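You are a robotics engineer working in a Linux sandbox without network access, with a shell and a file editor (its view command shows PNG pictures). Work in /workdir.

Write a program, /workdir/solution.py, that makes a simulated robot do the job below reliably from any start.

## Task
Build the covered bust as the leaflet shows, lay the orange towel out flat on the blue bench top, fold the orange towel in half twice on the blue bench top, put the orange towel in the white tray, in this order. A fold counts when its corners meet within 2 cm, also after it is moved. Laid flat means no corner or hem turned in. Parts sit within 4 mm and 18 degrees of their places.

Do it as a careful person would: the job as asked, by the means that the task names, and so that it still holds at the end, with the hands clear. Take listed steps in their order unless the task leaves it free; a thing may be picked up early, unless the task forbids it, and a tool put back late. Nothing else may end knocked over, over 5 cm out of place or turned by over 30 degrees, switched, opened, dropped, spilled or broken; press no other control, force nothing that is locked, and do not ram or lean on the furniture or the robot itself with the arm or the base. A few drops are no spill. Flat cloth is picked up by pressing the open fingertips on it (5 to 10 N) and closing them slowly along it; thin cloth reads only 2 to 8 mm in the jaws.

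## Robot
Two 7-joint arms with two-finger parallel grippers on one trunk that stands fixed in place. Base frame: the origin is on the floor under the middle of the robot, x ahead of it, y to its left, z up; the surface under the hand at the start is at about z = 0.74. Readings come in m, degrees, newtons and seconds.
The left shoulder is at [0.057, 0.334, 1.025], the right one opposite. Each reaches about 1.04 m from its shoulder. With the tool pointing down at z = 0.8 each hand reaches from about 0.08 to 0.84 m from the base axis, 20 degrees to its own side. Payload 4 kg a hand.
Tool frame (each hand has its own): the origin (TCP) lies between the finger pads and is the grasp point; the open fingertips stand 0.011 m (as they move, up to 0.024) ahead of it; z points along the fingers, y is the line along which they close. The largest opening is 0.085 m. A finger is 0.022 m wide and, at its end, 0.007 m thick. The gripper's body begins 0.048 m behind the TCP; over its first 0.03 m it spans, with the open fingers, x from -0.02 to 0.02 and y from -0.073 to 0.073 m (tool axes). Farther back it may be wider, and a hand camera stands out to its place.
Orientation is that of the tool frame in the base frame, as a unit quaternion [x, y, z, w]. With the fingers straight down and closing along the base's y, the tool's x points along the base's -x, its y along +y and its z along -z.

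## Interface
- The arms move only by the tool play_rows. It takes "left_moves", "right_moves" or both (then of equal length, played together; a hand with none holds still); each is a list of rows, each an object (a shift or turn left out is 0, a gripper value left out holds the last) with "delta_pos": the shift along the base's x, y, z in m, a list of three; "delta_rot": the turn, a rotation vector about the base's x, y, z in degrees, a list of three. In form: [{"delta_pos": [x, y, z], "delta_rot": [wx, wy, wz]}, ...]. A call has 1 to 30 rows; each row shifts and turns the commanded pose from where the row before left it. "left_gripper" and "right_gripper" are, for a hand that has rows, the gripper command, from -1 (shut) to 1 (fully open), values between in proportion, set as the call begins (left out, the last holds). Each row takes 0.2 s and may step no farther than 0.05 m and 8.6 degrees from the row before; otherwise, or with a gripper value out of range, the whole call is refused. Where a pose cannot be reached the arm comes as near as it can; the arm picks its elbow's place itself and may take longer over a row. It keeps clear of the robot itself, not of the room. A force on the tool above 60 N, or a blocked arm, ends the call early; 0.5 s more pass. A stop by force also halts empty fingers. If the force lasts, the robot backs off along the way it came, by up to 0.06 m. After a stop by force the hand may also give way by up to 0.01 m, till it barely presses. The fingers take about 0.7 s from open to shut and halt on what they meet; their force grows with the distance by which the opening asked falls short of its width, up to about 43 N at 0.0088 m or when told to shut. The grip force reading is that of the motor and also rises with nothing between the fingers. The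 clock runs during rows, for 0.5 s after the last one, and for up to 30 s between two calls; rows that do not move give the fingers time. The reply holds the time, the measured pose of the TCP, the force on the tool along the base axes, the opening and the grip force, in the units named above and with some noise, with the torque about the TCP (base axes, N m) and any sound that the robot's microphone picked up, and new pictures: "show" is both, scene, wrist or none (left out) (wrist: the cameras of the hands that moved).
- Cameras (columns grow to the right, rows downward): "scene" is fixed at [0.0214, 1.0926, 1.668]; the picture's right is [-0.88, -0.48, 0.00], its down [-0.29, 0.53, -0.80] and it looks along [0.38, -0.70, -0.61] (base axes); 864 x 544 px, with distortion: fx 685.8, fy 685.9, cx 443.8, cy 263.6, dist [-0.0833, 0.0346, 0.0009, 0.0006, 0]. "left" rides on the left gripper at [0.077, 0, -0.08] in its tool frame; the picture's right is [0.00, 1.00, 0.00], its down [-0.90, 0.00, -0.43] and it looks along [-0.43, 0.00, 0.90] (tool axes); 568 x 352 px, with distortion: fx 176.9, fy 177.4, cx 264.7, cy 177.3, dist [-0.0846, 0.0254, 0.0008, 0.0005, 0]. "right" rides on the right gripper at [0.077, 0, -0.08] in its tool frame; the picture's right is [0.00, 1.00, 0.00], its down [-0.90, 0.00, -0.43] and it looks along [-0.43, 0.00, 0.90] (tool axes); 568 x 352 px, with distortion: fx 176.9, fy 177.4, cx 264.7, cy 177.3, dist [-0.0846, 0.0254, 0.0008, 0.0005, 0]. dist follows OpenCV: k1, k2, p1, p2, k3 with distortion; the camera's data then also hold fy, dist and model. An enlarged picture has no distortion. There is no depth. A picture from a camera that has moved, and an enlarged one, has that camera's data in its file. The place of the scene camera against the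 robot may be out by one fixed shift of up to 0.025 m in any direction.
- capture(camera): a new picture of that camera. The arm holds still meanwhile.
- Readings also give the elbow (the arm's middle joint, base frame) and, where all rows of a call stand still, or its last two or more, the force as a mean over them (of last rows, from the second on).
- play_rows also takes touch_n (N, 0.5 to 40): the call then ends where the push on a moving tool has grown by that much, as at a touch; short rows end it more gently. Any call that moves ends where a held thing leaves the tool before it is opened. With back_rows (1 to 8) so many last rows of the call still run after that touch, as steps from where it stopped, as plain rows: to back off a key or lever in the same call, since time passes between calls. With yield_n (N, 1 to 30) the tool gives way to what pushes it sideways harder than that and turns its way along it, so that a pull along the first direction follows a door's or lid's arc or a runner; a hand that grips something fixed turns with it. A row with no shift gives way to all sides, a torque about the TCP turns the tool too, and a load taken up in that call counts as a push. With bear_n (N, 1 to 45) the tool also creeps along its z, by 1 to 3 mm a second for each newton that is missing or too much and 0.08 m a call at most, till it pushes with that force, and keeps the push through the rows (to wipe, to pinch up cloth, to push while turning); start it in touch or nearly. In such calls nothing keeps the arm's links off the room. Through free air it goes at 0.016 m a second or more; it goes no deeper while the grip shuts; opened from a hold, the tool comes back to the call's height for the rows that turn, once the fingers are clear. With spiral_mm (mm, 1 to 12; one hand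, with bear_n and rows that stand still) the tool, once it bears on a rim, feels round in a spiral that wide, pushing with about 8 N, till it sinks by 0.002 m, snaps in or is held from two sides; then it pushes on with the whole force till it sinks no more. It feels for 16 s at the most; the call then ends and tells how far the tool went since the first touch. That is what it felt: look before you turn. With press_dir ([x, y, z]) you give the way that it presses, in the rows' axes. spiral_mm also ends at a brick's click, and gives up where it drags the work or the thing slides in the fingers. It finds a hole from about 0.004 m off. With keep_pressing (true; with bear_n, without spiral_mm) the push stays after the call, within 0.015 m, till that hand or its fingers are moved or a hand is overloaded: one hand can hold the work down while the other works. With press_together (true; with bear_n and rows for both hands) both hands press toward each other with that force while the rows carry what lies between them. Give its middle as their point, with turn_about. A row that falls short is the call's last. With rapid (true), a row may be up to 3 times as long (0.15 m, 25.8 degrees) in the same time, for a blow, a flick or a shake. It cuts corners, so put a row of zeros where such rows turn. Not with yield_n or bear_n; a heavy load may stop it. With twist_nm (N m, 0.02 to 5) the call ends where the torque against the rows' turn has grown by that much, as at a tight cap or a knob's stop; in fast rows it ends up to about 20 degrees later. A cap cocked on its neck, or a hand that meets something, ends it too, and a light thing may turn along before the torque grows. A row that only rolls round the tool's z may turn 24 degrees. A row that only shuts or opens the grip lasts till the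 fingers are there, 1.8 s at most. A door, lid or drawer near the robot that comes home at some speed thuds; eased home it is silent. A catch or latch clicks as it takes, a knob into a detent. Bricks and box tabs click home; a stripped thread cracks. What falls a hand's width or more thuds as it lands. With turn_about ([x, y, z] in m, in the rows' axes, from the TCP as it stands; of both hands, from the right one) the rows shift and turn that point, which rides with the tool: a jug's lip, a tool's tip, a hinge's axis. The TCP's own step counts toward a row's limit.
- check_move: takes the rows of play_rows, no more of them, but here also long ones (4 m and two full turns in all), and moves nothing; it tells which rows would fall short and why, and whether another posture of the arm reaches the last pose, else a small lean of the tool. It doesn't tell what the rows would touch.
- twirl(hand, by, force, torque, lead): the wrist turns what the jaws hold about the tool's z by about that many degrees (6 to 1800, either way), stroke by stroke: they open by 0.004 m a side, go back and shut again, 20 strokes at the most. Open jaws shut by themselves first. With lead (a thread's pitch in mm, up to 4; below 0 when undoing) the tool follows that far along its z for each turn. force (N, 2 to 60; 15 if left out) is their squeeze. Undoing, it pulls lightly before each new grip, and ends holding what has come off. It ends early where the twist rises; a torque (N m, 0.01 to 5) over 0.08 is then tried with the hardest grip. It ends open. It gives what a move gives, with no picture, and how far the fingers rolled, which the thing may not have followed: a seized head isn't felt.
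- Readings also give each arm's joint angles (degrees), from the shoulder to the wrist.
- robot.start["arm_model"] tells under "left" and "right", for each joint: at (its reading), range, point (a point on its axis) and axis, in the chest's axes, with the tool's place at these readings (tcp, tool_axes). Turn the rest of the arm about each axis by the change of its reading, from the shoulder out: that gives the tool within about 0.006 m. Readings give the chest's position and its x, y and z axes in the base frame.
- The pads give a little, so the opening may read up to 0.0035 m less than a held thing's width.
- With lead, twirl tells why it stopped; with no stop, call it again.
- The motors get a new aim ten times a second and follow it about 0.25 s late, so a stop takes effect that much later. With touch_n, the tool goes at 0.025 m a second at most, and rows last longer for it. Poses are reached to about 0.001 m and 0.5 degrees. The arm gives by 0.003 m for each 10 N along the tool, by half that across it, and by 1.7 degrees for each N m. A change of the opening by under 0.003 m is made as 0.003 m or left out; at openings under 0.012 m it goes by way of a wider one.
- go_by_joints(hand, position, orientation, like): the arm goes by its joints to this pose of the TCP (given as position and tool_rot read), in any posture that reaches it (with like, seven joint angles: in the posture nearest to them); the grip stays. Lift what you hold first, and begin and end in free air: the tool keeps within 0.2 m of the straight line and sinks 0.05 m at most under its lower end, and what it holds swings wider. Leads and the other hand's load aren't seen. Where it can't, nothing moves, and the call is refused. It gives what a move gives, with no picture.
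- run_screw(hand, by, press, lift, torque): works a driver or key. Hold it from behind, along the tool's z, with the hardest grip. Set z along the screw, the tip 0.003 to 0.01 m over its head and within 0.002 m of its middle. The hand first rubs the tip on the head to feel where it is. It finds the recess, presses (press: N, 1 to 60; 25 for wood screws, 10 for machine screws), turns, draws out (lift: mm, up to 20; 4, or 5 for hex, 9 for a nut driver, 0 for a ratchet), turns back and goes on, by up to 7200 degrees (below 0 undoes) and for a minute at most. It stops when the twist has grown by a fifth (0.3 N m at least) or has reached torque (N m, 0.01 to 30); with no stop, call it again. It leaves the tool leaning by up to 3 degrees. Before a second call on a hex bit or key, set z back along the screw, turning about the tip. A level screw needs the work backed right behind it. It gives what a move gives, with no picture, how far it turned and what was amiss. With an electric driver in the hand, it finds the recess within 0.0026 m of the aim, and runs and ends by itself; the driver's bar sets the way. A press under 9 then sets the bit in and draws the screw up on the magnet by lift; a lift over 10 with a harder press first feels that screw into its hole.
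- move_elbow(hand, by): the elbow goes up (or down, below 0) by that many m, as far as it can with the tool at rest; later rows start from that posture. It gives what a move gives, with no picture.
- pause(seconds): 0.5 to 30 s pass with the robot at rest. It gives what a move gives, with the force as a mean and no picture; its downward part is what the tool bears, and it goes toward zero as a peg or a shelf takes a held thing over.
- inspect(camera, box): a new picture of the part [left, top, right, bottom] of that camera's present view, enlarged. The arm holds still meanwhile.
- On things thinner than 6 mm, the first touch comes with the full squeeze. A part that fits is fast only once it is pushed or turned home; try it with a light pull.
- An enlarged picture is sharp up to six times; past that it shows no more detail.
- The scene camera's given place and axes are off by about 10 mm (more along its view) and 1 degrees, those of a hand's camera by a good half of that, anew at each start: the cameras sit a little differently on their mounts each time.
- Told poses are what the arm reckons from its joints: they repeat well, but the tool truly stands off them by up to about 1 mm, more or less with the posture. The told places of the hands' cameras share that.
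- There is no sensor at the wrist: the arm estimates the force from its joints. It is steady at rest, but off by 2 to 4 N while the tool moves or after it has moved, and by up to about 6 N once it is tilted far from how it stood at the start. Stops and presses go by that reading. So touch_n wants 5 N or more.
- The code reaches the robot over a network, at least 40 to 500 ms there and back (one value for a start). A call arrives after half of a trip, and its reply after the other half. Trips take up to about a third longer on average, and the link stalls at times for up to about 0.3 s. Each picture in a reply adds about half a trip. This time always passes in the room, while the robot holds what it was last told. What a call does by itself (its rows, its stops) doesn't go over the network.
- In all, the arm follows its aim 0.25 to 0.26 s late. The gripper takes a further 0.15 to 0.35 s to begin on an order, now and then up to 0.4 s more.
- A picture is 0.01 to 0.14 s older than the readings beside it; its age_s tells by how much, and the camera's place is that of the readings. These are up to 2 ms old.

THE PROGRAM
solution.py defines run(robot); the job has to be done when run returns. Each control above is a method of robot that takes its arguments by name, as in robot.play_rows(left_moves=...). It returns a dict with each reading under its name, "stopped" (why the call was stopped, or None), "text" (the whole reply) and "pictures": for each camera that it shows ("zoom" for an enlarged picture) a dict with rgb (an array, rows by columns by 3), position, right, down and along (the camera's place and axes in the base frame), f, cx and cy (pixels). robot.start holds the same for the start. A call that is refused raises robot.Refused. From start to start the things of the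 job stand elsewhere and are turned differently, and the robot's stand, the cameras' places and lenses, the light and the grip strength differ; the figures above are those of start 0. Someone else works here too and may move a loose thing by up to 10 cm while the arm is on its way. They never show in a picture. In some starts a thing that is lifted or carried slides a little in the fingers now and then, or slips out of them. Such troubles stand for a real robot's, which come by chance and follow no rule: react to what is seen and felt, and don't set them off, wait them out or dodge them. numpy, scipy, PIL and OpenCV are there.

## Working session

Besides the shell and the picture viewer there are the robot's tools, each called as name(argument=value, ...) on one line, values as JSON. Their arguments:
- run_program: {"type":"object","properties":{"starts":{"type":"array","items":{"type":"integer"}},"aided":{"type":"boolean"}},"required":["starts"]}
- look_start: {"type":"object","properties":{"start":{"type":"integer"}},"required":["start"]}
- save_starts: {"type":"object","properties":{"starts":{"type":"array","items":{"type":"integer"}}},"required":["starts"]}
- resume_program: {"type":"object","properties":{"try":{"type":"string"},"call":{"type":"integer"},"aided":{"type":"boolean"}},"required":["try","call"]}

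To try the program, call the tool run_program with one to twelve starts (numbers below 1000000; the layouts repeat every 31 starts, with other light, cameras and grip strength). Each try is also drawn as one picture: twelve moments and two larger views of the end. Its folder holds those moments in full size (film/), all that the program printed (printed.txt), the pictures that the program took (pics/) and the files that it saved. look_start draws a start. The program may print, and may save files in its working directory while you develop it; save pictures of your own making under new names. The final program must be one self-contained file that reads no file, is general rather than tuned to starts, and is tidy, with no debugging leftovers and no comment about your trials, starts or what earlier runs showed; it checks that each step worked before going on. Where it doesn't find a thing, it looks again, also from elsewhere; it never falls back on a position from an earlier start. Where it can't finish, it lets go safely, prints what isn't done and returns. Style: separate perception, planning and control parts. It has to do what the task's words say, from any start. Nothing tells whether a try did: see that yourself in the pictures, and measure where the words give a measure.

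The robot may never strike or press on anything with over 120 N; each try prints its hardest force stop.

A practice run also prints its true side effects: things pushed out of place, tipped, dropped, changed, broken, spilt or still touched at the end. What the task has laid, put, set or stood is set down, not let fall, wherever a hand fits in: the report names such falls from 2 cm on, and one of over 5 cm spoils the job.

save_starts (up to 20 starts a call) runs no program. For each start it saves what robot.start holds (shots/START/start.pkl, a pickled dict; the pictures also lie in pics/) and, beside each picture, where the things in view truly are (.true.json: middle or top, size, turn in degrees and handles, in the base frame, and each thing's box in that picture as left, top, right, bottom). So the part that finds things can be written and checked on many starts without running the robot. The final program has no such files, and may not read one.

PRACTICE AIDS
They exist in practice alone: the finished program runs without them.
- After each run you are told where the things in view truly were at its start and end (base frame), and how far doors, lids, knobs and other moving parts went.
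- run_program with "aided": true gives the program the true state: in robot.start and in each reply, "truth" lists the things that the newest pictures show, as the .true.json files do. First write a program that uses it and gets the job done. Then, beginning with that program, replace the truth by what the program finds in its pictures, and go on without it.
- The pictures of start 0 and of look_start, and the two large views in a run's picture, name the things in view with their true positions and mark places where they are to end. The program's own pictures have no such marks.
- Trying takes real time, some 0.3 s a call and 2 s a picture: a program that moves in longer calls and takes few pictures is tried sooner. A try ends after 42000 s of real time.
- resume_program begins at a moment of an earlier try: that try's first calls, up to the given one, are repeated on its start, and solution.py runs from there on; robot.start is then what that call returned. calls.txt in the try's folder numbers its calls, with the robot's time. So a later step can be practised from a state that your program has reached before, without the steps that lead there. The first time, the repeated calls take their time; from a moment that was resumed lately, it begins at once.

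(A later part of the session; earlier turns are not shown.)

```bash
cd /workdir; cat src/70_towel.py
```

```text
# ======================================================================================
# Job: the towel
# ======================================================================================

STEPS = 60


class Towel:
    """Lays the towel out flat, folds it twice and puts it in the tray."""

    def __init__(self, place):
        self.place, self.arms = place, place.arms
        edge = self.view_from_above(np.array([place.plan.rough_front() + 0.04, 0.05]))
        self.site = find_site(place.plan.front_edge(edge), place.obstacles())
        self.near = np.array([self.site.front + 0.22, self.site.middle])
        self.creases = None  # once the towel is folded twice: the ways from its middle to the first and the second crease
        self.held_side, self.dragged, self.missed, self.misses = None, set(), [], 0
        self.lays = []  # for each lay since the last one by a corner: whether it left the towel open
        debug(f'site {self.site[:2]}')

    def fold_and_stow(self):
        """Look, and make the move that the towel is ready for. Where a fold has gone wrong, it is laid out anew."""
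        for step in range(STEPS):
            if step % 10 == 0:
                self.find_tray()
            cloth = self.see()
            if self.creases is not None and cloth.lies_quartered(self.creases):
                debug('QUARTERED')
                if not self.place.plan.tray_holds(cloth.outline):
                    self.stow(cloth)
                elif self.corners_lie_low(cloth):
                    return
                else:
                    self.spread(cloth)
            elif not (cloth.lies_flat() and self.fold(cloth)):
                self.spread(cloth)
        raise Trouble("the towel did not come to lie as it should")

    def view_from_above(self, spot, distance=0.45, hand=None):
        """A view straight down on the spot. Unless the hand for it is given, the other one goes out of the way."""
        arms, target, paths = self.arms, at_height(spot, 0), {}
        movers, hand = [hand] if hand else SIDE, hand or ("left" if spot[1] > 0 else "right")
        outward = unit((target - SHOULDER[hand])[:2])
        goals = [viewpoint(target, np.r_[SIDE[hand] * 180, [10, 0] + lean * outward], distance, 10) for lean in range(0, 45, 5)]
        goal = next((goal for goal in goals if reachable(hand, *goal)), goals[-1])
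        for mover in movers:
            position, attitude = arms.waypoint(mover)
            paths[mover] = [leaned_to_reach(mover, np.r_[position[:2], max(position[2], 1.0)], attitude),
                            goal if mover == hand else HOME[mover]]
        arms.follow(paths, opening=FULL_OPENING, rest=1)
        return arms.look(hand, target, 0.48 * distance)

    def see(self):
        """The towel as it lies now."""
        height = 0.002 + 0.005 * (self.creases is not None) + 0.004 * self.place.plan.tray_holds(self.near)
        for distance in (0.45, 0.45, 0.55, 0.45):
            view = self.view_from_above(self.near, distance)
            cloth = Cloth(view, self.near, height)
            debug_view(view, cloth)
            if cloth.area > 0.006:
                self.near = (cloth.outline.min(axis=0) + cloth.outline.max(axis=0)) / 2
                if cloth.whole:
                    return cloth
            else:
                self.place.survey()
                if self.place.plan.towel.any():
                    self.near = np.median(self.place.plan.grid.spots(self.place.plan.towel), axis=0)
        if cloth.area <= 0.006:
            raise Trouble("the towel was not found")
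        return cloth

    def corners_lie_low(self, packet):
        spot = packet.middle - 0.06 * self.creases[0]
        self.arms.go("right", *low_viewpoint(spot), rest=1)
        view = self.arms.look("right", at_height(spot, 0), 0.14)
        debug_view(view, Cloth(view, packet.middle, packet.height))
        debug(f'corner height {1000 * packet.corner_height(self.creases, view):.0f}')
        return packet.corner_height(self.creases, view) < 0.01

    def holding(self, hands):
        return all(0.0008 < self.arms.width(hand) < 0.02 for hand in hands)

    def come_down(self, cloth, holds):
        """Bring the open fingers to the cloth. False, with the hands still clear, if it has been moved meanwhile."""
        arms, paths = self.arms, approaches(holds)
        hand, (pinch, _) = next(iter(holds.items()))
        arms.make_way(paths)
        if not arms.follow({hand: path[:2] for hand, path in paths.items()}, opening=pinch.opening, rest=1):
            debug('hover short')
            arms.go_home()
            return False
        if not cloth.still_at(arms.look(hand, at_height(pinch.spot, 0), 0.06), pinch.spot):
            debug('towel moved')
            return False
        return arms.follow({hand: path[2:] for hand, path in paths.items()}, step=0.014)

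    def take(self, cloth, holds):
        """Pinch the towel. False, with the hands clear again, if they did not catch it."""
        arms, pinches = self.arms, {hand: pinch for hand, (pinch, _) in holds.items()}
        if not self.come_down(cloth, holds):
            self.missed += [pinch.spot for pinch in pinches.values()]
            return False
        arms.pinch(pinches, min(8 + self.misses, 10))
        debug(f'pinched {[(hand, holds[hand][1][1], round(1000 * arms.width(hand), 1)) for hand in holds]}')
        empty = [pinch.spot for hand, pinch in pinches.items() if arms.width(hand) <= 0.0014]
        self.misses = self.misses + 1 if empty else 0
        if empty:
            self.missed += empty
            arms.unpinch(holds, next(iter(pinches.values())).opening)
        return not empty

    def worth_trying(self, pinch, tries=1):
        apart = 0.012 * np.clip(self.misses, 1, 4)
        return on_the_bench(pinch, self.site) and sum(np.linalg.norm(pinch.spot - spot) < apart for spot in self.missed[-6:]) < tries

    def take_by_faces(self, slant, thickness):
        """Scoop up the overhanging towel and close the right hand on it. False, with the hand clear, if it caught too little."""
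        arms, path = self.arms, edge_approach(slant)
        if arms.follow({"right": path[:3]}, opening=EDGE_OPENING):
            arms.follow({"right": path[3:]}, step=0.012, touch_n=8)
        debug(f'under {1000 * (arms.position("right") - path[-1][0])}')
        if np.linalg.norm(arms.position("right") - path[-1][0]) < 0.006:
            for offset, height, opening in (([0.003, 0.005], -0.013, 0.043), ([0.001, 0.003], -0.006, 0.027),
                                            ([0, 0], 0, 0.012), ([0, 0], 0.002, 0)):
                arms.go("right", *pad_at(slant._replace(spot=slant.spot + offset), height, opening), step=0.008, opening=opening,
                        rest=1 if opening else 3)
            debug(f'by faces {1000 * arms.width("right"):.1f}')
            debug_shot('faces', 'right')
            if arms.width("right") > thickness:
                return True
            arms.go("right", *path[-1], step=0.008, opening=EDGE_OPENING, rest=3)
        if arms.position("right")[2] < BENCH_Z + 0.1:
            arms.follow({"right": path[-2::-1]}, step=0.02)
        return False

    def slip_out(self, slant):
        """Open the right hand a little and draw its lower finger out from between the towel's layers."""
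        opening = 0.012
        self.arms.go("right", *pad_at(slant, 0.015, opening), step=0.005, opening=opening, rest=2)
        self.arms.follow({"right": [pad_at(backed_off(slant, back), height, opening)
                                    for back, height in ((0.025, 0.019), (0.036, 0.035), (0.04, 0.085))]}, step=0.008)

    def let_go(self, hands, outward=(0, 0), stroke=0.012):
        """Open so that the inner fingers stay, stroke the pinched fold outward as far as there is room, and rise."""
        arms, opening, outward = self.arms, 0.024, np.array(outward)
        starts = {hand: arms.waypoint(hand) for hand in hands}
        stroke = next((length for length in np.arange(stroke, 0, -0.004) if all(
            clearance(shifted(start, length * outward), hand_balls(opening), self.site.columns) > 0.005 for start in starts.values())), 0)
        arms.follow({hand: [shifted(start, min(opening / 2, stroke) * outward)] for hand, start in starts.items()},
                    step=0.008, opening=opening, rest=2)
        arms.follow({hand: [leaned_to_reach(hand, *raised(shifted(start, stroke * outward), by)) for by in (0, 0.06)]
                     for hand, start in starts.items()}, step=0.009)

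    def laid_anew(self, near, held_side=None):
        self.near, self.held_side, self.dragged, self.missed = near, held_side, set(), []

    def trail(self, hand, middle):
        """Hang the towel from the hand and lay it across the bench. The other hand goes out of the way first."""
        arms = self.arms
        paths = {hand: trailing_path(hand, arms.waypoint(hand), middle, self.site)}
        arms.make_way(paths)
        done = arms.follow(paths, step=0.022, turn=6)
        debug(f'trailed {hand} {done} {arms.width(hand)}')
        self.laid_anew(arms.position(hand)[:2] - [0, SIDE[hand] * 0.2 * done])
        self.let_go([hand], (0, SIDE[hand]), STROKE)

    def give_up_hold(self):
        """Lay down whatever the hands still hold."""
        holder = max(SIDE, key=lambda hand: self.holding([hand]))
        debug(f'give up {[self.arms.width(hand) for hand in SIDE]}')
        if self.holding([holder]):
            self.arms.grip(SIDE.keys() - {holder}, PINCH_OPENING, rest=3)
            self.trail(holder, self.arms.position(holder)[:2])

    def stretch(self):
        """Draw the hands apart until the cloth between them is taut. Returns the span just short of that."""
        arms, step = self.arms, 0.008
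        arms.grip(SIDE, 0, rest=3)
        slack = arms.tension()
        while self.holding(SIDE):
            span = np.linalg.norm(arms.position("left") - arms.position("right"))
            if span > 1.04 * TOWEL_LENGTH or arms.tension() - slack > 5:
                debug(f'stretched {span:.3f}')
                return span - step
            arms.follow({hand: [shifted(arms.waypoint(hand), [0, side * step / 2])] for hand, side in SIDE.items()}, rest=2)
        return np.inf

    def lay(self, span, inward, short):
        """Lay the sheet that hangs between the hands, with its long side across the bench."""
        arms, site = self.arms, self.site
        paths, outward, held_side = forward_paths(site, span, arms.yaw), (1, 0), 2
        for sideways, way in sideways_paths(site, span, arms.yaw, inward) if short and span < 0.8 * TOWEL_LENGTH else ():
            if arms.can_follow(sideways):
                paths, outward, held_side = sideways, (0, way), 2 + way
                break
        arms.follow(paths, step=0.022, turn=6)
        down = all(arms.position(hand)[2] < BENCH_Z + 0.07 and arms.position(hand)[0] > site.front for hand in SIDE)
        debug(f'laid inward {inward} outward {outward} {down}')
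        if down:
            self.let_go(SIDE, outward, STROKE)
            self.laid_anew(np.array([site.front + 0.18, site.middle]), held_side)
        return down

    def lay_by_hem(self, cloth, pinches, short):
        """Take the towel at both ends of a hem and lay it. False if the arms cannot do that."""
        arms = self.arms
        for holds, paths in islice(two_hand_holds(pinches, self.site), 20):
            if arms.can_follow({hand: path[::3] + paths[hand] for hand, path in approaches(holds).items()}):
                break
        else:
            return False
        if self.take(cloth, holds):
            span = self.stretch() if arms.follow(paths, step=0.025, turn=6) else np.inf
            pinch, (_, attitude) = holds["left"]
            if not (span < TOWEL_LENGTH and self.lay(span, turned(pinch.inward, arms.yaw["left"] - attitude[0]), short)):
                self.give_up_hold()
        return True

    def lay_by_corner(self, cloth):
        """Hang the towel from one hand and lay it, so that its corners come to show."""
        pinches = [(worth, pinch) for worth, pinch in lone_pinches(cloth, 0.012 * np.clip(self.misses - 1, 0, 3)) if self.worth_trying(pinch)]
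        for holds in one_hand_holds(pinches, self.site)[:12]:
            if self.arms.can_follow(approaches(holds)):
                if self.take(cloth, holds):
                    self.trail(*holds, cloth.middle)
                return

    def smooth(self, cloth):
        """Drag the open towel so that a hem or corner that lies under it rolls out. False if no such drag is left."""
        side, drags = smoothing_drag(cloth, self.site, self.held_side, self.dragged) or (None, None)
        if side is None or len(self.dragged) >= 2:
            return False
        holds = {hand: (Pinch(start[0][:2], opening=0.012), start) for hand, (start, _) in drags.items()}
        self.dragged.add(side)
        if self.come_down(cloth, holds):
            self.arms.drag({hand: (shift, 0) for hand, (_, shift) in drags.items()}, 0.012, 5)
            debug(f'dragged from side {side} {[1000 * shift for _, shift in drags.values()]}')
        return True

    def spread(self, cloth):
        """One move toward a flat towel: tidy it if it lies open, else lay it by a hem whose ends show, or by a corner."""
        if cloth.lies_open() and cloth.quadrilateral[1] < 0.018 and self.smooth(cloth):
            return
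        self.lays.append(cloth.lies_open())
        stuck = self.lays[-4:] == 4 * self.lays[-1:] or self.misses > 2
        pairs = [pair for pair in (long_side_pinches if cloth.lies_open() else hem_pinches)(cloth)
                 if pair[0] > 0.15 and all(map(self.worth_trying, pair[1]))]
        pairs.sort(key=lambda pair: 0.5 * (pair[1][0].spot[0] + pair[1][1].spot[0]) - pair[0])
        debug(f'pairs {[(round(float(odds), 2), np.round(1000 * np.r_[p[0].spot, p[1].spot]).astype(int).tolist(), int(s)) for odds, p, s in pairs[:2]]}')
        if stuck or not any(self.lay_by_hem(cloth, *pair[1:]) for pair in pairs):
            self.lay_by_corner(cloth)
            self.lays = []
        self.creases = None

    def fold(self, cloth):
        """One try at both folds. False if the towel lies where the hands cannot make them."""
        arms, site = self.arms, folding_site(self.site, self.place.plan.tray)
        holds, paths = first_fold(cloth, site)
        if not (workable({hand: path[2:] for hand, path in approaches(holds).items()}, site.columns, PINCH_OPENING)
                and all(self.worth_trying(pinch, 2) for pinch, _ in holds.values())):
            debug('fold not workable')
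            return False
        debug('FOLD 1')
        arms.go_home()
        if not self.take(cloth, holds):
            return True
        debug_shot('F1pinch', *SIDE)
        debug_lift(paths)
        if not (arms.follow({hand: path[:3] for hand, path in paths.items()}, step=0.02, turn=6, rest=2)
                and arms.follow({hand: path[3:] for hand, path in paths.items()}, step=0.015)):
            self.give_up_hold()
            return True
        self.let_go(["right"], (1, 0))
        self.laid_anew(np.array([site.front + 0.05, site.middle - 0.02]))
        self.lays = 3 * [False]  # no hem of a folded towel is worth laying it by
        if not self.fold_over(site):
            arms.go("right", *HOME["right"])
            arms.shift("left", [0.06, 0, 0], step=0.015)
            self.let_go(["left"], (1, 0))
        return True

    def fold_over(self, site):
        """Turn the left half of the halved towel, whose crease the left hand still holds. False if that is not begun."""
        arms = self.arms
        for _ in range(4):
            view = self.view_from_above(self.near, 0.42, "right")
            strip = Cloth(view, self.near, 0.003)
            debug_view(view, strip)
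            if not (self.holding(["left"]) and strip.lies_halved()):
                return False
            start, end, paths = second_fold(strip, arms.waypoint("left"), site)
            overhang = site.front - strip.near_corners()[0, 0]
            debug(f'HALVED overhang {1000 * overhang:.0f} {1000 * strip.tips[:2].ravel()}')
            if overhang < 0.018:
                return False
            if overhang > 0.035:
                arms.shift("left", [overhang - 0.03, 0, 0], step=0.01)
            elif self.take_by_faces(start, TWO_LAYERS):
                debug('FOLD 2')
                if not arms.follow(paths, step=0.015, turn=6):
                    arms.follow({hand: path[-1:] for hand, path in paths.items()}, step=0.015, turn=6)
                debug(f'flipped {tw()}')
                self.let_go(["left"], strip.box.axes[0])
                debug(f'left off {tw()}')
                arms.follow({"left": [raised(arms.waypoint("left"), 0.1), (HOME["left"][0], [arms.yaw["left"]])]})
                self.slip_out(end)
                self.near, self.creases = end.spot + [0.06, 0.07], strip.box.axes
                return True
        return False

    def stow(self, packet):
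        """One move toward the tray: slide the folded towel to overhang the bench's edge, or take it from there."""
        arms, plan = self.arms, self.place.plan
        site = folding_site(self.site, plan.tray)
        if plan.tray_holds(packet.middle):
            self.find_tray()
            slide = slide_to(packet, self.place.plan.tray[:2], 0, site)
        else:
            slide = slide_to_edge(packet, self.creases[1], site)
        if slide is not None:
            press, shift, turn = slide
            debug(f'SLIDE {1000 * shift} {turn:.0f}')
            if self.come_down(packet, {"right": (Pinch(press[0][:2], opening=0.06), press)}):
                arms.drag({"right": (shift, turn)}, 0.06, 9)
                self.near, self.creases = arms.position("right")[:2], turned(self.creases, turn)
            return
        self.find_tray()
        tray = self.place.plan.tray
        start, path = stowing(packet, tray, site)
        debug('STOW')
        arms.go_home()
        if self.take_by_faces(start, FOUR_LAYERS):
            if arms.follow({"right": path}, step=0.015, turn=6):
                self.let_go(["right"], direction(tray[2]), STROKE)
            else:
                arms.set_down()
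            self.near, self.creases = tray[:2], -self.creases
            arms.go_home()

    def find_tray(self):
        plan = self.place.plan
        if plan.tray is None or not plan.find_tray([self.view_from_above(plan.tray[:2])], 0.03):
            debug('tray not seen')
            self.place.survey()
        if self.place.plan.tray is None:
            raise Trouble("the tray was not found")
        debug(f'tray {self.place.plan.tray * [1000, 1000, 1]} {TRUTH["white tray"]["centre"]}')
        self.site = find_site(self.site.front, self.place.obstacles())
```

```bash
cd /workdir; cat src/45_cloth_plan.py; cat dev/dbg.py; cat dev/d1.py; cat dev/lv.py; cat dev/cr.py
```

```text
# ======================================================================================
# Planning: pinches of the towel and the paths that lay it
# ======================================================================================

PINCH_OPENING = 0.038
PINCH_DEPTH = 0.035
PINCH_INSET = 0.013
HEM_MARGIN = 0.05
STROKE = 0.045
SHUT_FINGERTIP = 0.0238
LEANS = [np.zeros(2)] + [lean * direction(angle) for lean in range(6, 37, 6) for angle in range(0, 360, 30)]
# spot: where the fingers meet; inward: from the edge into the cloth, where only the outer finger is to move, else zero
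Pinch = namedtuple("Pinch", "spot inward opening", defaults=(np.zeros(2), PINCH_OPENING))
# front: the x of the bench's front edge; middle: the y about which the towel is laid; columns: what stands round it
Site = namedtuple("Site", "front middle columns")


def find_site(front, columns):
    """The strip of the bench, from its front edge on, that has room for the open towel and suits both arms best.

    Tall things are given a wider berth than low ones.
    """
    beside = columns[columns[:, 0] - columns[:, 2] < front + TOWEL_WIDTH + 0.02]
    middles = np.arange(-0.3, 0.2, 0.005)
    gaps = np.abs(middles[:, None] - beside[:, 1]) - beside[:, 2] - TOWEL_LENGTH / 2 - 0.2 * (beside[:, 3] - BENCH_Z)
    middle = middles[np.argmax(np.minimum(gaps.min(axis=1, initial=1.0), 0.04) - 0.1 * np.abs(middles))]
    return Site(front, middle, columns + np.outer(np.where(columns[:, 3] > BENCH_Z + 0.1, 0.008, 0.002), [0, 0, 1, 1]))


def fingertips_at(spot, attitude, height=0.0):
    """The waypoint that puts the lowest edge of the fingertips at that spot and height."""
    along = tool_rotation(attitude).apply(UP)
    return at_height(spot, height + 0.011 * np.linalg.norm(along[:2])) - along * SHUT_FINGERTIP, attitude


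def hand_over(hand, spot, height, yaw, site, lean=(0.0, 0.0)):
    """The waypoint with the fingertips there, leaned further if a tall neighbour or the arm's length asks for it."""
    azimuth = heading(spot - SHOULDER[hand][:2])
    yaw = azimuth + SIDE[hand] * np.clip(SIDE[hand] * (yaw - azimuth), 20, 305)
    tall = site.columns[site.columns[:, 3] > BENCH_Z + 0.1]
    options = []
    for extra in LEANS:
        attitude = leaned_to_reach(hand, *fingertips_at(spot, np.r_[yaw, lean + extra], height))[1]
        waypoint = fingertips_at(spot, attitude, height)
        lacking = max(0.012 - clearance(waypoint, hand_balls(PINCH_OPENING), tall), 0)
        options.append((lacking + 0.0002 * np.linalg.norm(attitude[1:] - lean), waypoint))
        if min(cost for cost, _ in options) <= 0.0002 * np.linalg.norm(extra) or len(options) == 1 and not lacking:
            break
    return min(options, key=lambda option: option[0])[1]


def open_fingers(pinch, waypoint):
    """Where the hand comes down for the pinch that ends at the waypoint."""
    return shifted(waypoint, -pinch.inward * pinch.opening / 2)


def approaches(holds):
    """Paths from high above down to where the open fingers are about to touch; holds are {hand: (pinch, waypoint)}."""
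    return {hand: [leaned_to_reach(hand, *raised(open_fingers(*hold), by)) for by in (0.24, 0.11, 0.04, 0.007)]
            for hand, hold in holds.items()}


def pinch_waypoints(hand, pinch, site):
    """The ways (cost, waypoint) in which the hand can make the pinch with both fingertips level."""
    for turn, pitch in product((90, -90), range(-40, 41, 8)):
        yaw = heading(pinch.inward) + turn
        waypoint = fingertips_at(pinch.spot, unwound(hand, at_height(pinch.spot, 0), np.r_[yaw, pitch * direction(yaw)]))
        start = open_fingers(pinch, waypoint)
        if workable({hand: [start, raised(start, 0.05), raised(waypoint, 0.002)]}, site.columns, pinch.opening):
            yield abs(pitch) / 8, waypoint


def corner_pinch(corner, hem=None):
    """A pinch across the corner's tip, or else square to that one of its hems."""
    if hem is None:
        inward = unit(corner.hems.sum(axis=0))
        return Pinch(corner.tip + (PINCH_DEPTH + 0.008) * inward, inward)
    along, other = corner.hems[hem], corner.hems[1 - hem]
    inward = unit(other - (other @ along) * along)
    return Pinch(corner.tip + PINCH_INSET * along + PINCH_DEPTH * other, inward)


def on_the_bench(pinch, site):
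    return min(pinch.spot[0], pinch.spot[0] - pinch.opening * pinch.inward[0]) > site.front + 0.007


def hem_pinches(cloth):
    """Pairs of pinches (worth, pinches, short) on what may be one hem: at both its corners, or at one and farther along."""
    for one, two in combinations(cloth.corners, 2):
        length, line = np.linalg.norm(two.tip - one.tip), unit(two.tip - one.tip)
        hems = np.argmax(one.hems @ line), np.argmin(two.hems @ line)
        askew = np.degrees(np.arccos(np.clip([one.hems[hems[0]] @ line, -two.hems[hems[1]] @ line], -1, 1)))
        short = hems[0] == one.striped, hems[1] == two.striped
        full = TOWEL_WIDTH if short[0] else TOWEL_LENGTH
        worth = (np.sqrt(one.score * two.score) * np.exp(-(askew @ askew) / 50 ** 2)
                 * np.interp(length / full, [0.5, 0.7, 0.9, 1.04, 1.1], [0, 0.6, 1, 1, 0])
                 * (0.1 if short[0] != short[1] else 0.7 if short[0] else 1) * (1 if hems[0] != hems[1] else 0.5))
        yield worth, [corner_pinch(one, hems[0]), corner_pinch(two, hems[1])], any(short)
    for corner, hem in product(cloth.corners, (0, 1)):
        points = cloth.hem_from(corner, hem)
        length = np.linalg.norm(points[-1] - corner.tip)
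        if length > 0.14:
            first = corner_pinch(corner, hem)
            inward = turned(unit(points[-1] - points[-6]), 90)
            inward *= np.sign(inward @ first.inward)
            worth = corner.score * np.interp(length, [0.14, 0.25], [0.28, 0.38])
            yield worth, [first, Pinch(points[-3] + PINCH_DEPTH * inward, inward)], hem == corner.striped


def long_side_pinches(cloth):
    """Pairs of pinches (worth, pinches, short) at the ends of the near and the far side of a towel that lies open."""
    for side, inward in ((0, cloth.box.axes[0]), (2, -cloth.box.axes[0])):
        gaps, points = cloth.shortfall(side), np.linspace(*cloth.box.corners[side:side + 2], 25)
        ends = np.argmin(gaps[:3] + [0, 0.007, 0.014]), 24 - np.argmin(gaps[:-4:-1] + [0, 0.007, 0.014])
        along = unit(points[-1] - points[0])
        tips = [cloth.outline[np.linalg.norm(cloth.outline - points[end], axis=1).argmin()] for end in ends]
        yield (1 - 8 * (gaps[0] + gaps[-1]),
               [Pinch(tip + way * PINCH_INSET * along + PINCH_DEPTH * inward, inward) for tip, way in zip(tips, (1, -1))], False)


def gap_between(waypoints):
    """The least gap between the two hands."""
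    balls = hand_balls(PINCH_OPENING)
    left, right = (position + tool_rotation(attitude).apply(balls[:, :3]) for position, attitude in waypoints)
    return (np.linalg.norm(left[:, None] - right, axis=2) - balls[:, 3] - balls[:, 3:]).min()


def hoisting_paths(holds, site):
    """Paths that take two pinches up and side by side, with the pads facing the robot."""
    left, right = (holds[hand][0].spot for hand in SIDE)
    span, swing = np.linalg.norm(left - right), wrap(90 - heading(left - right))
    start, end = (left + right) / 2, np.array([site.front + 0.1, site.middle])
    paths = {hand: [] for hand in SIDE}
    for (hand, side), share in product(SIDE.items(), np.linspace(0, 1, 5)):
        pinch, (_, attitude) = holds[hand]
        turn = swing + wrap(-heading(pinch.inward) - swing, 180)
        spot = start + share * (end - start) + side * span / 2 * direction(90 - (1 - share) * swing)
        paths[hand].append(hand_over(hand, spot, 0.08 + 0.24 * share, attitude[0] + share * turn, site, (1 - share) * attitude[1:]))
    return paths


def two_hand_holds(pinches, site):
    """Holds of two pinches and the hoisting paths on from them, the handiest first."""
    options = []
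    for order in (pinches, pinches[::-1]):
        crossing = abs(wrap(heading(order[0].spot - order[1].spot) - 90))
        for ways in product(*(pinch_waypoints(hand, pinch, site) for hand, pinch in zip(SIDE, order))):
            gap = gap_between([waypoint for _, waypoint in ways])
            if crossing < 115 and gap > 0.012:
                holds = {hand: (pinch, waypoint) for hand, pinch, (_, waypoint) in zip(SIDE, order, ways)}
                options.append((sum(cost for cost, _ in ways) + crossing / 30 - 50 * min(gap, 0.06), holds))
    for _, holds in sorted(options, key=lambda option: option[0]):
        paths = hoisting_paths(holds, site)
        if workable(paths, site.columns, PINCH_OPENING) and min(map(gap_between, zip(*paths.values()))) > 0.012:
            yield holds, paths


def paths_across_front(site, span, yaws, course, skew=0.0):
    """Paths of the two hands side by side through a course of (distance from the front edge, height)."""
    return {hand: [hand_over(hand, [site.front + ahead, site.middle] + side * span / 2 * direction(90 + skew),
                             height, yaws[hand] + skew, site) for ahead, height in course] for hand, side in SIDE.items()}


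def forward_paths(site, span, yaws):
    """Paths that lay a hanging sheet by drawing it up over the bench's front edge."""
    beyond = site.columns[np.abs(site.columns[:, 1] - site.middle) < span / 2 + 0.02]
    end = min(HEM_MARGIN + TOWEL_WIDTH - PINCH_DEPTH, beyond[:, 0].min(initial=2.0) - site.front - 0.04)
    for back, aside in product((0, 0.015), (0, 0.015, 0.03)):
        course = [(-0.045, 0.28), (-0.045, 0.09), (0.035, 0.04), (0.14, 0.03), (end - back - 0.03, 0.02), (end - back, 0.005)]
        paths = paths_across_front(site._replace(middle=site.middle - aside), span, yaws, course)
        if workable(paths, site.columns, PINCH_OPENING):
            break
    return paths


def sideways_paths(site, span, yaws, inward):
    """Paths (and their way along y) that swing a hanging sheet round and lay it across the bench, the best first."""
    x = site.front + HEM_MARGIN + PINCH_INSET + max(span, 0.2) / 2
    course = [(0.5, -0.08, 0.37), (0.9, -0.17, 0.37), (1, -0.18, 0.33), (1, -0.11, 0.27), (1, 0, 0.16), (1, 0.12, 0.03), (1, 0.165, 0.005)]
    options = sorted(product((90, -90, 65, -65), (1, -1), (15, 30, 40)),
                     key=lambda option: option[2] - abs(option[0]) + option[1] * (20 * turned(inward, option[0])[1] - 3))
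    for swing, way, lean in options:
        paths = {hand: [hand_over(hand, [x, site.middle + way * ahead] + side * span / 2 * direction(90 + share * swing),
                                  height, yaws[hand] + share * swing, site, (0, -side * share * lean))
                        for share, ahead, height in course] for hand, side in SIDE.items()}
        if workable(paths, site.columns, PINCH_OPENING):
            yield paths, way


def trailing_path(hand, start, middle, site):
    """The path that hangs the towel from one pinch and then lays it across the bench toward the hand's own side."""
    yaw, x = SIDE[hand] * 180, site.front + 0.14
    end = site.middle + (0.27 if hand == "left" else -0.16)
    above = [(middle + start[0][:2]) / 2, (middle + [x, site.middle]) / 2]
    return [raised(start, 0.1), hand_over(hand, above[0], 0.22, (2 * start[1][0] + yaw) / 3, site),
            hand_over(hand, above[1], 0.4, (start[1][0] + 2 * yaw) / 3, site),
            *(hand_over(hand, np.array([x, end - SIDE[hand] * back]), height, yaw, site)
              for back, height in ((0.43, 0.45), (0.42, 0.4), (0.35, 0.32), (0.2, 0.16), (0.07, 0.03), (0, 0.005)))]


def lone_pinches(cloth, deeper):
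    """Pinches (worth, pinch) by which to hang the towel from one hand; those at its own corners are worth most."""
    pinches = [(corner.score, corner_pinch(corner)) for corner in cloth.corners]
    for point in cloth.outline[::40]:
        inward = unit(cloth.middle - point)
        pinches.append((np.linalg.norm(cloth.middle - point) - 0.3, Pinch(point + PINCH_DEPTH * inward, inward)))
    return [(worth, Pinch(spot + 1.3 * deeper * inward, inward, opening + deeper)) for worth, (spot, inward, opening) in pinches]


def one_hand_holds(pinches, site):
    """Holds of one hand for those pinches, the best first."""
    options = []
    for (worth, pinch), hand in product(pinches, SIDE):
        for cost, waypoint in pinch_waypoints(hand, pinch, site):
            trails = SIDE[hand] * turned(pinch.inward, SIDE[hand] * 180 - waypoint[1][0])[1] < 0
            options.append((cost - 10 * worth - 2 * trails, {hand: (pinch, waypoint)}))
    return [holds for _, holds in sorted(options, key=lambda option: option[0])]


def smoothing_drag(cloth, site, suspect, tried):
    """A drag of the open towel away from its worst side, which unrolls what is turned under there; or None.

    Returns that side and, for each hand, the waypoint at which it presses and its shift. The suspect side goes first.
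    """
    corners, axes, sides = cloth.box
    lacking = np.maximum([TOWEL_WIDTH, TOWEL_LENGTH] - sides, 0)
    missing = {side: cloth.shortfall(side).max() + lacking[side % 2] for side in {0, 1, 2, 3} - tried}
    for side in sorted(missing, key=lambda side: 0.003 * (side % 2) - 0.008 * (side == suspect) - missing[side]):
        way, leading = axes[side % 2] * (1 if side < 2 else -1), corners[[side - 2, side - 1]]
        aims = dict(zip(SIDE, leading[np.argsort(-leading[:, 1])]))
        if side % 2:
            aims = {"left" if way[1] > 0 else "right": leading.mean(axis=0)}
        for length in np.arange(np.clip(2 * missing[side], 0.035, 0.07), 0.02, -0.01) if missing[side] > 0.008 else ():
            drags = {}
            for hand, aim in aims.items():
                aim = aim + [max(site.front + 0.017 - aim[0] - length * way[0], 0), 0]
                waypoint = hand_over(hand, cloth.nearest_inside(aim, 0.014), 0, SIDE[hand] * 90, site)
                drags[hand] = waypoint, length * way + 0.004 * SIDE[hand] * axes[1]
            if workable({hand: [start, shifted(start, by)] for hand, (start, by) in drags.items()}, site.columns, 0.012, 0.008):
                return side, drags
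    return None


# ======================================================================================
# Planning: the folds and the way into the tray
# ======================================================================================
# Several layers are taken together by their faces, with a nearly level hand, where they overhang the bench's edge.

OVERHANG = 0.024  # more than this droops
EDGE_OPENING = 0.06
LEVEL_Y = -0.063  # where the right hand can point straight ahead, with its wrist between the shoulder and the mast
TWO_LAYERS, FOUR_LAYERS = 0.0019, 0.0036  # the least that they read in the jaws
# spot: of the fingertips; bearing: where the fingers point; roll: of the hand about that; lean: from the vertical
Slant = namedtuple("Slant", "spot bearing roll lean")


def pad_at(slant, height, opening=0.0):
    """The right hand's waypoint that has the tip of its lower finger at that height.

    The hand is steeper where its wrist would come near the mast or the shoulder, and pitched forward where the arm is too short.
    """
    reach = np.interp(opening, [0, 0.02, 0.04, 0.06, 0.085], [SHUT_FINGERTIP, 0.0232, 0.0215, 0.018, 0.011])
    lean, pitch = slant.lean, 0
    for _ in range(40):
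        attitude = np.r_[slant.bearing + slant.roll, lean * direction(slant.bearing) + [pitch, 0]]
        _, across, along = tool_rotation(attitude).as_matrix().T
        position = at_height(slant.spot, height) - reach * along + np.sign(across[2]) * across * opening / 2
        wrist = shoulder_to_wrist("right", position, attitude)
        lean -= np.linalg.norm((SHOULDER["right"] + wrist)[:2] - MAST) < 0.105 or np.linalg.norm(wrist) < 0.262
        pitch += np.linalg.norm(wrist) > 0.7
    return position, attitude


def backed_off(slant, by):
    return slant._replace(spot=slant.spot - by * direction(slant.bearing))


def edge_approach(slant):
    """The open right hand's path from above, down in front of the overhanging cloth and in under it."""
    upright = at_height([slant.spot[0] + 0.04, -0.12], 0.25), np.array([-90.0, 0, 0])
    return [upright] + [pad_at(slant._replace(spot=slant.spot + [-back, 0.005]), height, EDGE_OPENING)
                        for back, height in ((0.02, 0.14), (0.035, 0.012), (0.018, -0.026), (-0.004, -0.026))]


def folding_site(site, tray):
    """The site moved left, to where the level right hand is clear of its own shoulder and of the tray."""
    return site._replace(middle=max(0.04, -1.0 if tray is None else tray[1] + 0.35))


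def first_fold(cloth, site):
    """The holds at the ends of the towel's middle line, and the paths that hang both halves and draw them onto the bench.

    They end askew, with only the near left corner beyond the bench's edge.
    """
    corners, _ = cloth.quadrilateral
    ends = {"left": corners[[0, 3]].mean(axis=0), "right": corners[[1, 2]].mean(axis=0)}
    along, inset, skew = unit(ends["left"] - ends["right"]), 0.0105, 7
    span, yaws = np.linalg.norm(ends["left"] - ends["right"]) - 2 * inset, {hand: 90 * side for hand, side in SIDE.items()}
    hang = paths_across_front(site, span, yaws, [(-0.045, 0.16), (-0.045, 0.05), (0.02, 0.025)])
    lay = paths_across_front(site, span, yaws, [(0.111 - OVERHANG, 0.02), (0.136 - OVERHANG, 0.008)], skew)
    holds, paths = {}, {}
    for hand, side in SIDE.items():
        spot = ends[hand] - side * inset * along + 0.002 * turned(along, 90)  # the upper half lies inside the bend
        holds[hand] = Pinch(spot, opening=0.04), hand_over(hand, spot, 0, heading(along) - 90 + yaws[hand], site)
        paths[hand] = [raised(holds[hand][1], 0.16), *hang[hand], *lay[hand]]
    return holds, paths


def second_fold(strip, held, site):
    """The right hand's slants at the start and end of the turn of the strip's left half, and both hands' paths.

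    The left hand is at the held waypoint, on the first crease; the right takes the open corner. Each turns half round.
    """
    left_end, right_end = strip.near_corners()
    along = unit(left_end - right_end)
    ahead = turned(along, -90)

    def mirrored(spot):
        return spot - (2 * spot - left_end - right_end) @ along * along

    start = Slant(np.array([site.front - 0.013, left_end[1] - 0.008]), 30, 90, 72)
    end = Slant(mirrored(start.spot) - 0.01 * along + 0.002 * ahead, 2 * heading(ahead) - start.bearing, -90, 75)
    crease = held[0][:2] + SHUT_FINGERTIP * tool_rotation(held[1]).apply(UP)[:2]
    paths = {hand: [] for hand in SIDE}
    # share of the way, share of the turn, height, and how far the left hand leans toward its camera
    for share, turn, height, pitch in ((0.08, 0.12, 0.031, 5), (0.25, 0.32, 0.074, 15), (0.45, 0.5, 0.09, 23), (0.6, 0.65, 0.068, 25),
                                       (0.75, 0.79, 0.045, 25), (0.92, 0.95, 0.02, 14), (1, 1, 0.01, 8)):
        slant = Slant(*(first + share * (last - first) for first, last in zip(start, end)))
        paths["right"].append(pad_at(slant._replace(roll=90 - 180 * turn), height + 0.003))
        spot = crease + share * (mirrored(crease) - crease) - (0.002 * share + 0.005 * np.sin(np.pi * share)) * ahead
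        yaw = held[1][0] + 178 * turn
        paths["left"].append(hand_over("left", spot, height + 0.006, yaw, site, pitch * direction(yaw)))
    return start, end, paths


def slide_to(packet, goal, turn, site):
    """The right hand's press on the middle of the folded towel, and its shift and turn from there."""
    middle = packet.box.corners.mean(axis=0)
    return hand_over("right", middle, -0.002, -90 - turn, site), goal - middle, turn


def slide_to_edge(packet, crease, site):
    """The next slide toward having the folded towel's second crease overhang the bench's edge; None if it does.

    The towel is turned well inside the edge.
    """
    middle, turn = packet.box.corners.mean(axis=0), wrap(180 - heading(packet.axis_near(crease)))
    if 0.02 < site.front - packet.nearest_x(middle[1]) < 0.04 and abs(middle[1] - LEVEL_Y) < 0.015 and abs(turn) < 10:
        return None
    ahead = 0.13 if abs(turn) > 12 else TOWEL_LENGTH / 4 - OVERHANG - 0.004
    return slide_to(packet, np.array([site.front + ahead, LEVEL_Y]), turn, site)


def low_viewpoint(spot):
    """The right hand's waypoint for a low view of the spot, toward the robot's left."""
    return viewpoint(at_height(spot, 0), [-270, 0, 45], 0.3, 12)


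def stowing(packet, tray, site):
    """The right hand's slant where it takes the folded towel by its crease, and its path from there into the tray.

    The towel is hung up, turned half round, let down in front of the bench, and drawn up over its edge and the tray's near rim.
    """
    start = Slant(np.array([site.front - 0.011, packet.tips[:2, 1].mean()]), heading(packet.box.axes[0]), -90, 72)
    end, edge = Slant(tray[:2], tray[2], -270, 0), (site.front - tray[0]) / direction(tray[2])[0]
    rise = [pad_at(start._replace(spot=start.spot + [ahead, 0], lean=lean), height)
            for ahead, lean, height in ((0.008, 55, 0.06), (0.03, 25, 0.14), (0.01, 0, 0.215))]
    lay = [pad_at(backed_off(end, -ahead), height) for ahead, height in
           ((edge - 0.05, 0.215), (edge - 0.045, 0.085), (-0.08, 0.07), (0.03, 0.03), (0.06, 0.011))]
    return start, rise + lay

import pickle,time
STATE='*';TRUTH={};G={};LOG=open('log.txt','w',buffering=1)
def log(*a): print(*a,file=LOG)
np.set_printoptions(precision=1,suppress=True,linewidth=200)
class Spy:
    """dev wrapper: keeps truth, prints stops"""
    def __init__(s,r):
        s._r=r;s.Refused=r.Refused;s.start=dict(r.start);s.note(r.start);s.n=0;s.last=r.start
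        if 'left_position' not in s.start or not {'left','right','scene'}<=set(s.start.get('pictures') or {}):
            pics={h:s.note(r.capture(camera=h))['pictures'][h] for h in('left','right','scene')}
            s.start=dict(r.pause(seconds=0.5));s.start['pictures']=pics;s.n=4
        G['spy']=s
    def note(s,r):
        for t in r.get('truth') or []: TRUTH[t['name']+('_top' if 'top' in t else '')]=t
        if 'left_position' in r: s.last=r
        for n in ('clear dust cover','white tray','bust stand','leaflet'):
            if n in TRUTH and 'watch' in G:
                p=np.array(TRUTH[n]['centre']);q=G['watch'].setdefault(n,p)
                if np.linalg.norm(p-q)>0.0016: log(f'  MOVED #{s.n} {n} {1000*(p-q)}',*[(1000*np.array(s.last[h+'_position']),np.round(G['arms'].attitude(h))) for h in SIDE]);G['watch'][n]=p
        if 'short' in (r.get('text') or '') and 'left_position' in r: log('  SHORT',[x for x in r['text'].split('\n') if 'short' in x][0][:200])
        if r.get('stopped'): log('  STOP',r['time_s'],r['stopped'].split('; the comm')[0])
        return r
    def __getattr__(s,n):
        f=getattr(s._r,n)
        def call(**k):
            s.n+=1
            if n=='play_rows' and 'cols' in G:
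                for h in SIDE:
                    p,R=np.array(s.last[h+'_position']),Rotation.from_quat(s.last[h+'_tool_rot']);B=hand_balls(max(s.last[h+'_width'],(k.get(h+'_gripper',-1)+1)*0.0425));best=(1,)
                    for row in k.get(h+'_moves',[]):
                        p=p+row['delta_pos'];R=Rotation.from_rotvec(row.get('delta_rot',[0,0,0]),degrees=True)*R;w=(p,tool_attitude(R,0));c=clearance(w,B,G['cols'])
                        if c<best[0]: best=(c,w)
                    if best[0]<0.003:
                        import traceback;log(f'  NEAR #{s.n} {h} {1000*best[0]:.0f} at {1000*best[1][0]} {best[1][1]}',[x.name for x in traceback.extract_stack()[-5:-1]])
            return s.note(f(**k))
        return call
def st(A,h):
    r=A.reading;return f"t={r['time_s']} p={r[h+'_position']} F={r[h+'_force']} w={r[h+'_width']} ff={r[h+'_finger_force']}"
def tw():
    t=TRUTH['orange towel'];c=np.array(t['own_corners']);d=np.linalg.norm(c[:,None]-c,axis=2)*1000;return f"{np.round(1000*(c-[0,0,.74])).astype(int).tolist()} open {t['lies_open']} top {1000*(t['top_z']-.74):.0f}"+(f" SPREAD {d.max():.0f}" if d.max()<80 else f" PAIRS {np.sort(d,1)[:,1].max():.0f}" if np.sort(d,1)[:,1].max()<50 else '')
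NAMES={'stand':'bust stand','cover':'clear dust cover','plinth':'walnut plinth','neck':'grey bust neck','head':'grey bust head'}
def debug(msg,thing=None,pose=None,level=0.0):
    r=G['spy'].last;o=f"#{G['spy'].n} t{r['time_s']:.0f} {msg}"
    if thing is not None:
        o+=' '+thing.name
        t=TRUTH.get(NAMES[thing.name])
        if pose is None: o+=' None'
        elif t:
            y=t['yaw']+180;q=np.array(t['centre'][:2])+direction(y)*{'head':-0.0192,'neck':-0.0062}.get(thing.name,0)
            o+=f" true-est {(q-pose[:2])*1000} z {(t['foot_top_z'][0]-0.74-level)*1000:.0f} yaw {wrap(y-pose[2],thing.period or 360) if thing is not COVER else 0:.1f} tilt {t['tilt']}"
        else: o+=f" {pose*[1000,1000,1]}"
    log(o+f" | w {r['left_width']*1000:.1f} F {r['left_force']} j7 {r['left_joint angles'][6]:.0f}")
_v=[0]
def debug_view(view,cloth):
    _v[0]+=1;pickle.dump((view.picture,view.bench_tone,TRUTH['orange towel'],G['arms'].mount[min(SIDE,key=lambda h:np.linalg.norm(G['arms'].position(h)-view.origin))]),open(f'top{_v[0]:02d}.pkl','wb'))
    q,m=cloth.quadrilateral
    log(f"#{G['spy'].n} t{G['spy'].last['time_s']:.0f} VIEW{_v[0]} {tw()} area {cloth.area/.10275:.2f} whole {cloth.whole} misfit {m*1000:.0f} sides {np.linalg.norm(q-np.roll(q,1,0),axis=1)*1000}")
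def setup(robot,bust=True):
    """survey and bust, or the state that an earlier try saved"""
    import os
    S=Spy(robot);A=G['arms']=Arms(S);P=Workplace(A)
    if robot.start['time_s']>1:
        import glob
        for f in sorted(glob.glob(f'/workdir/runs/{STATE}/state.pkl'))[::-1]:
            d=pickle.load(open(f,'rb'))
            if np.linalg.norm(d['poses'][0][:2]-TRUTH['blue bench top_top']['top'][:2]-[-0.055,0.29])<0.004: break
        log('state',f)
        A.mount,A.bench_tone=d['mount'],d['tone'];P.plan=BenchPlan();P.plan.__dict__.update(d["plan"],views=[]);P.plan.grid=Grid((0.15, -0.95), (1.25, 0.95), 0.005)
        P.poses=dict(zip(P.poses,d['poses']));P.built=list(Bust.order);G['watch']={};G['cols']=P.obstacles();return S,A,P
    P.survey()
    try: Bust(P).build()
    except Trouble as e: log('BUST FAILED',e);A.set_down()
    pickle.dump(dict(mount=A.mount,tone=A.bench_tone,plan={k:v for k,v in P.plan.__dict__.items() if k not in('views','grid')},poses=list(P.poses.values())),open('state.pkl','wb'))
    G['watch']={};G['cols']=P.obstacles();log(f'#{S.n} BUST DONE');return S,A,P
_s=[0]
def debug_shot(tag,*hands,r=0.06):
    A=G['arms']
    for h in hands:
        v=A.look(h,A.position(h)+A.rotation(h).apply([0,0,0.035]),r);_s[0]+=1
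        cv2.imwrite(f's{_v[0]:02d}_{_s[0]:02d}_{tag}_{h}.png',cv2.resize(np.ascontiguousarray(v.rgb[:,:,::-1]),None,fx=.7,fy=.7,interpolation=cv2.INTER_AREA))
def debug_lift(paths):
    G['arms'].follow({h:p[:1] for h,p in paths.items()},step=0.02,turn=6);debug_shot('F1lift',*SIDE)

STEPS=50
def run(robot):
    S,A,P=setup(robot);A.go_home();T=Towel(P)
    try: T.fold_and_stow();log('DONE')
    except Trouble as e: log(e)
    A.go_home();log('covered',Bust(P).covered());A.go_home()
import sys;sys.path.insert(0,'/workdir/dev')
from cr import *
ims=[]
for a in sys.argv[2:]:
    r,s,n=a.split(':');v,t,c=load(f'/workdir/runs/{r}_start{s}/top{int(n):02d}.pkl');u=v.project(c.mean(0));k=0.045/v.pixel_size(c.mean(0));z=300/(2*k)
    im=cv2.warpAffine(v.rgb,np.array([[z,0,150-z*u[0]],[0,z,150-z*u[1]]]),(300,300),flags=cv2.INTER_CUBIC)
    for p in v.project(c): cv2.circle(im,tuple(((p-u)*z+150).astype(int).tolist()),1,(0,255,0),-1)
    cv2.putText(im,f'{a} {1000*np.linalg.norm(c[:,None]-c,axis=2).max():.0f}',(3,14),0,0.5,(0,0,255),1);ims.append(im)
mont(ims,int(sys.argv[1]))
"""rectified towel views: cr.py COLS SCALE top*.pkl (true corners as dots)"""
import sys;sys.path.insert(0,'/workdir/dev')
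from runv import *
def load(f):
    p,tone,t,mount=pickle.load(open(f,'rb'));v=View(p,mount,tone);c=np.array(t['own_corners']);return v,t,c
def rect(v,mid,h=0.003,R=(0.16,0.22),cell=0.0008):
    xs=mid[0]-np.arange(-R[0],R[0],cell);ys=mid[1]-np.arange(-R[1],R[1],cell);X,Y=np.meshgrid(xs,ys,indexing='ij')
    uv=v.project(np.c_[X.ravel(),Y.ravel(),np.full(X.size,0.74+h)]).reshape(*X.shape,2).astype(np.float32)
    return cv2.remap(np.ascontiguousarray(v.rgb),uv[...,0],uv[...,1],cv2.INTER_CUBIC),lambda p:(int((mid[1]+R[1]-p[1])/cell),int((mid[0]+R[0]-p[0])/cell))
if __name__=='__main__':
    ims=[]
    for f in sys.argv[3:]:
        v,t,c=load(f);im,px=rect(v,t['centre'],R=eval(os.environ.get('R','(0.16,0.22)')))
        for p in c: cv2.circle(im,px(p),2,(0,255,0),-1)
        cv2.putText(im,f.split('/')[-2][4:]+f[-6:-4],(3,14),0,0.5,(255,255,0),1);ims.append(im)
    mont(ims,int(sys.argv[1]),scale=float(sys.argv[2]))
```

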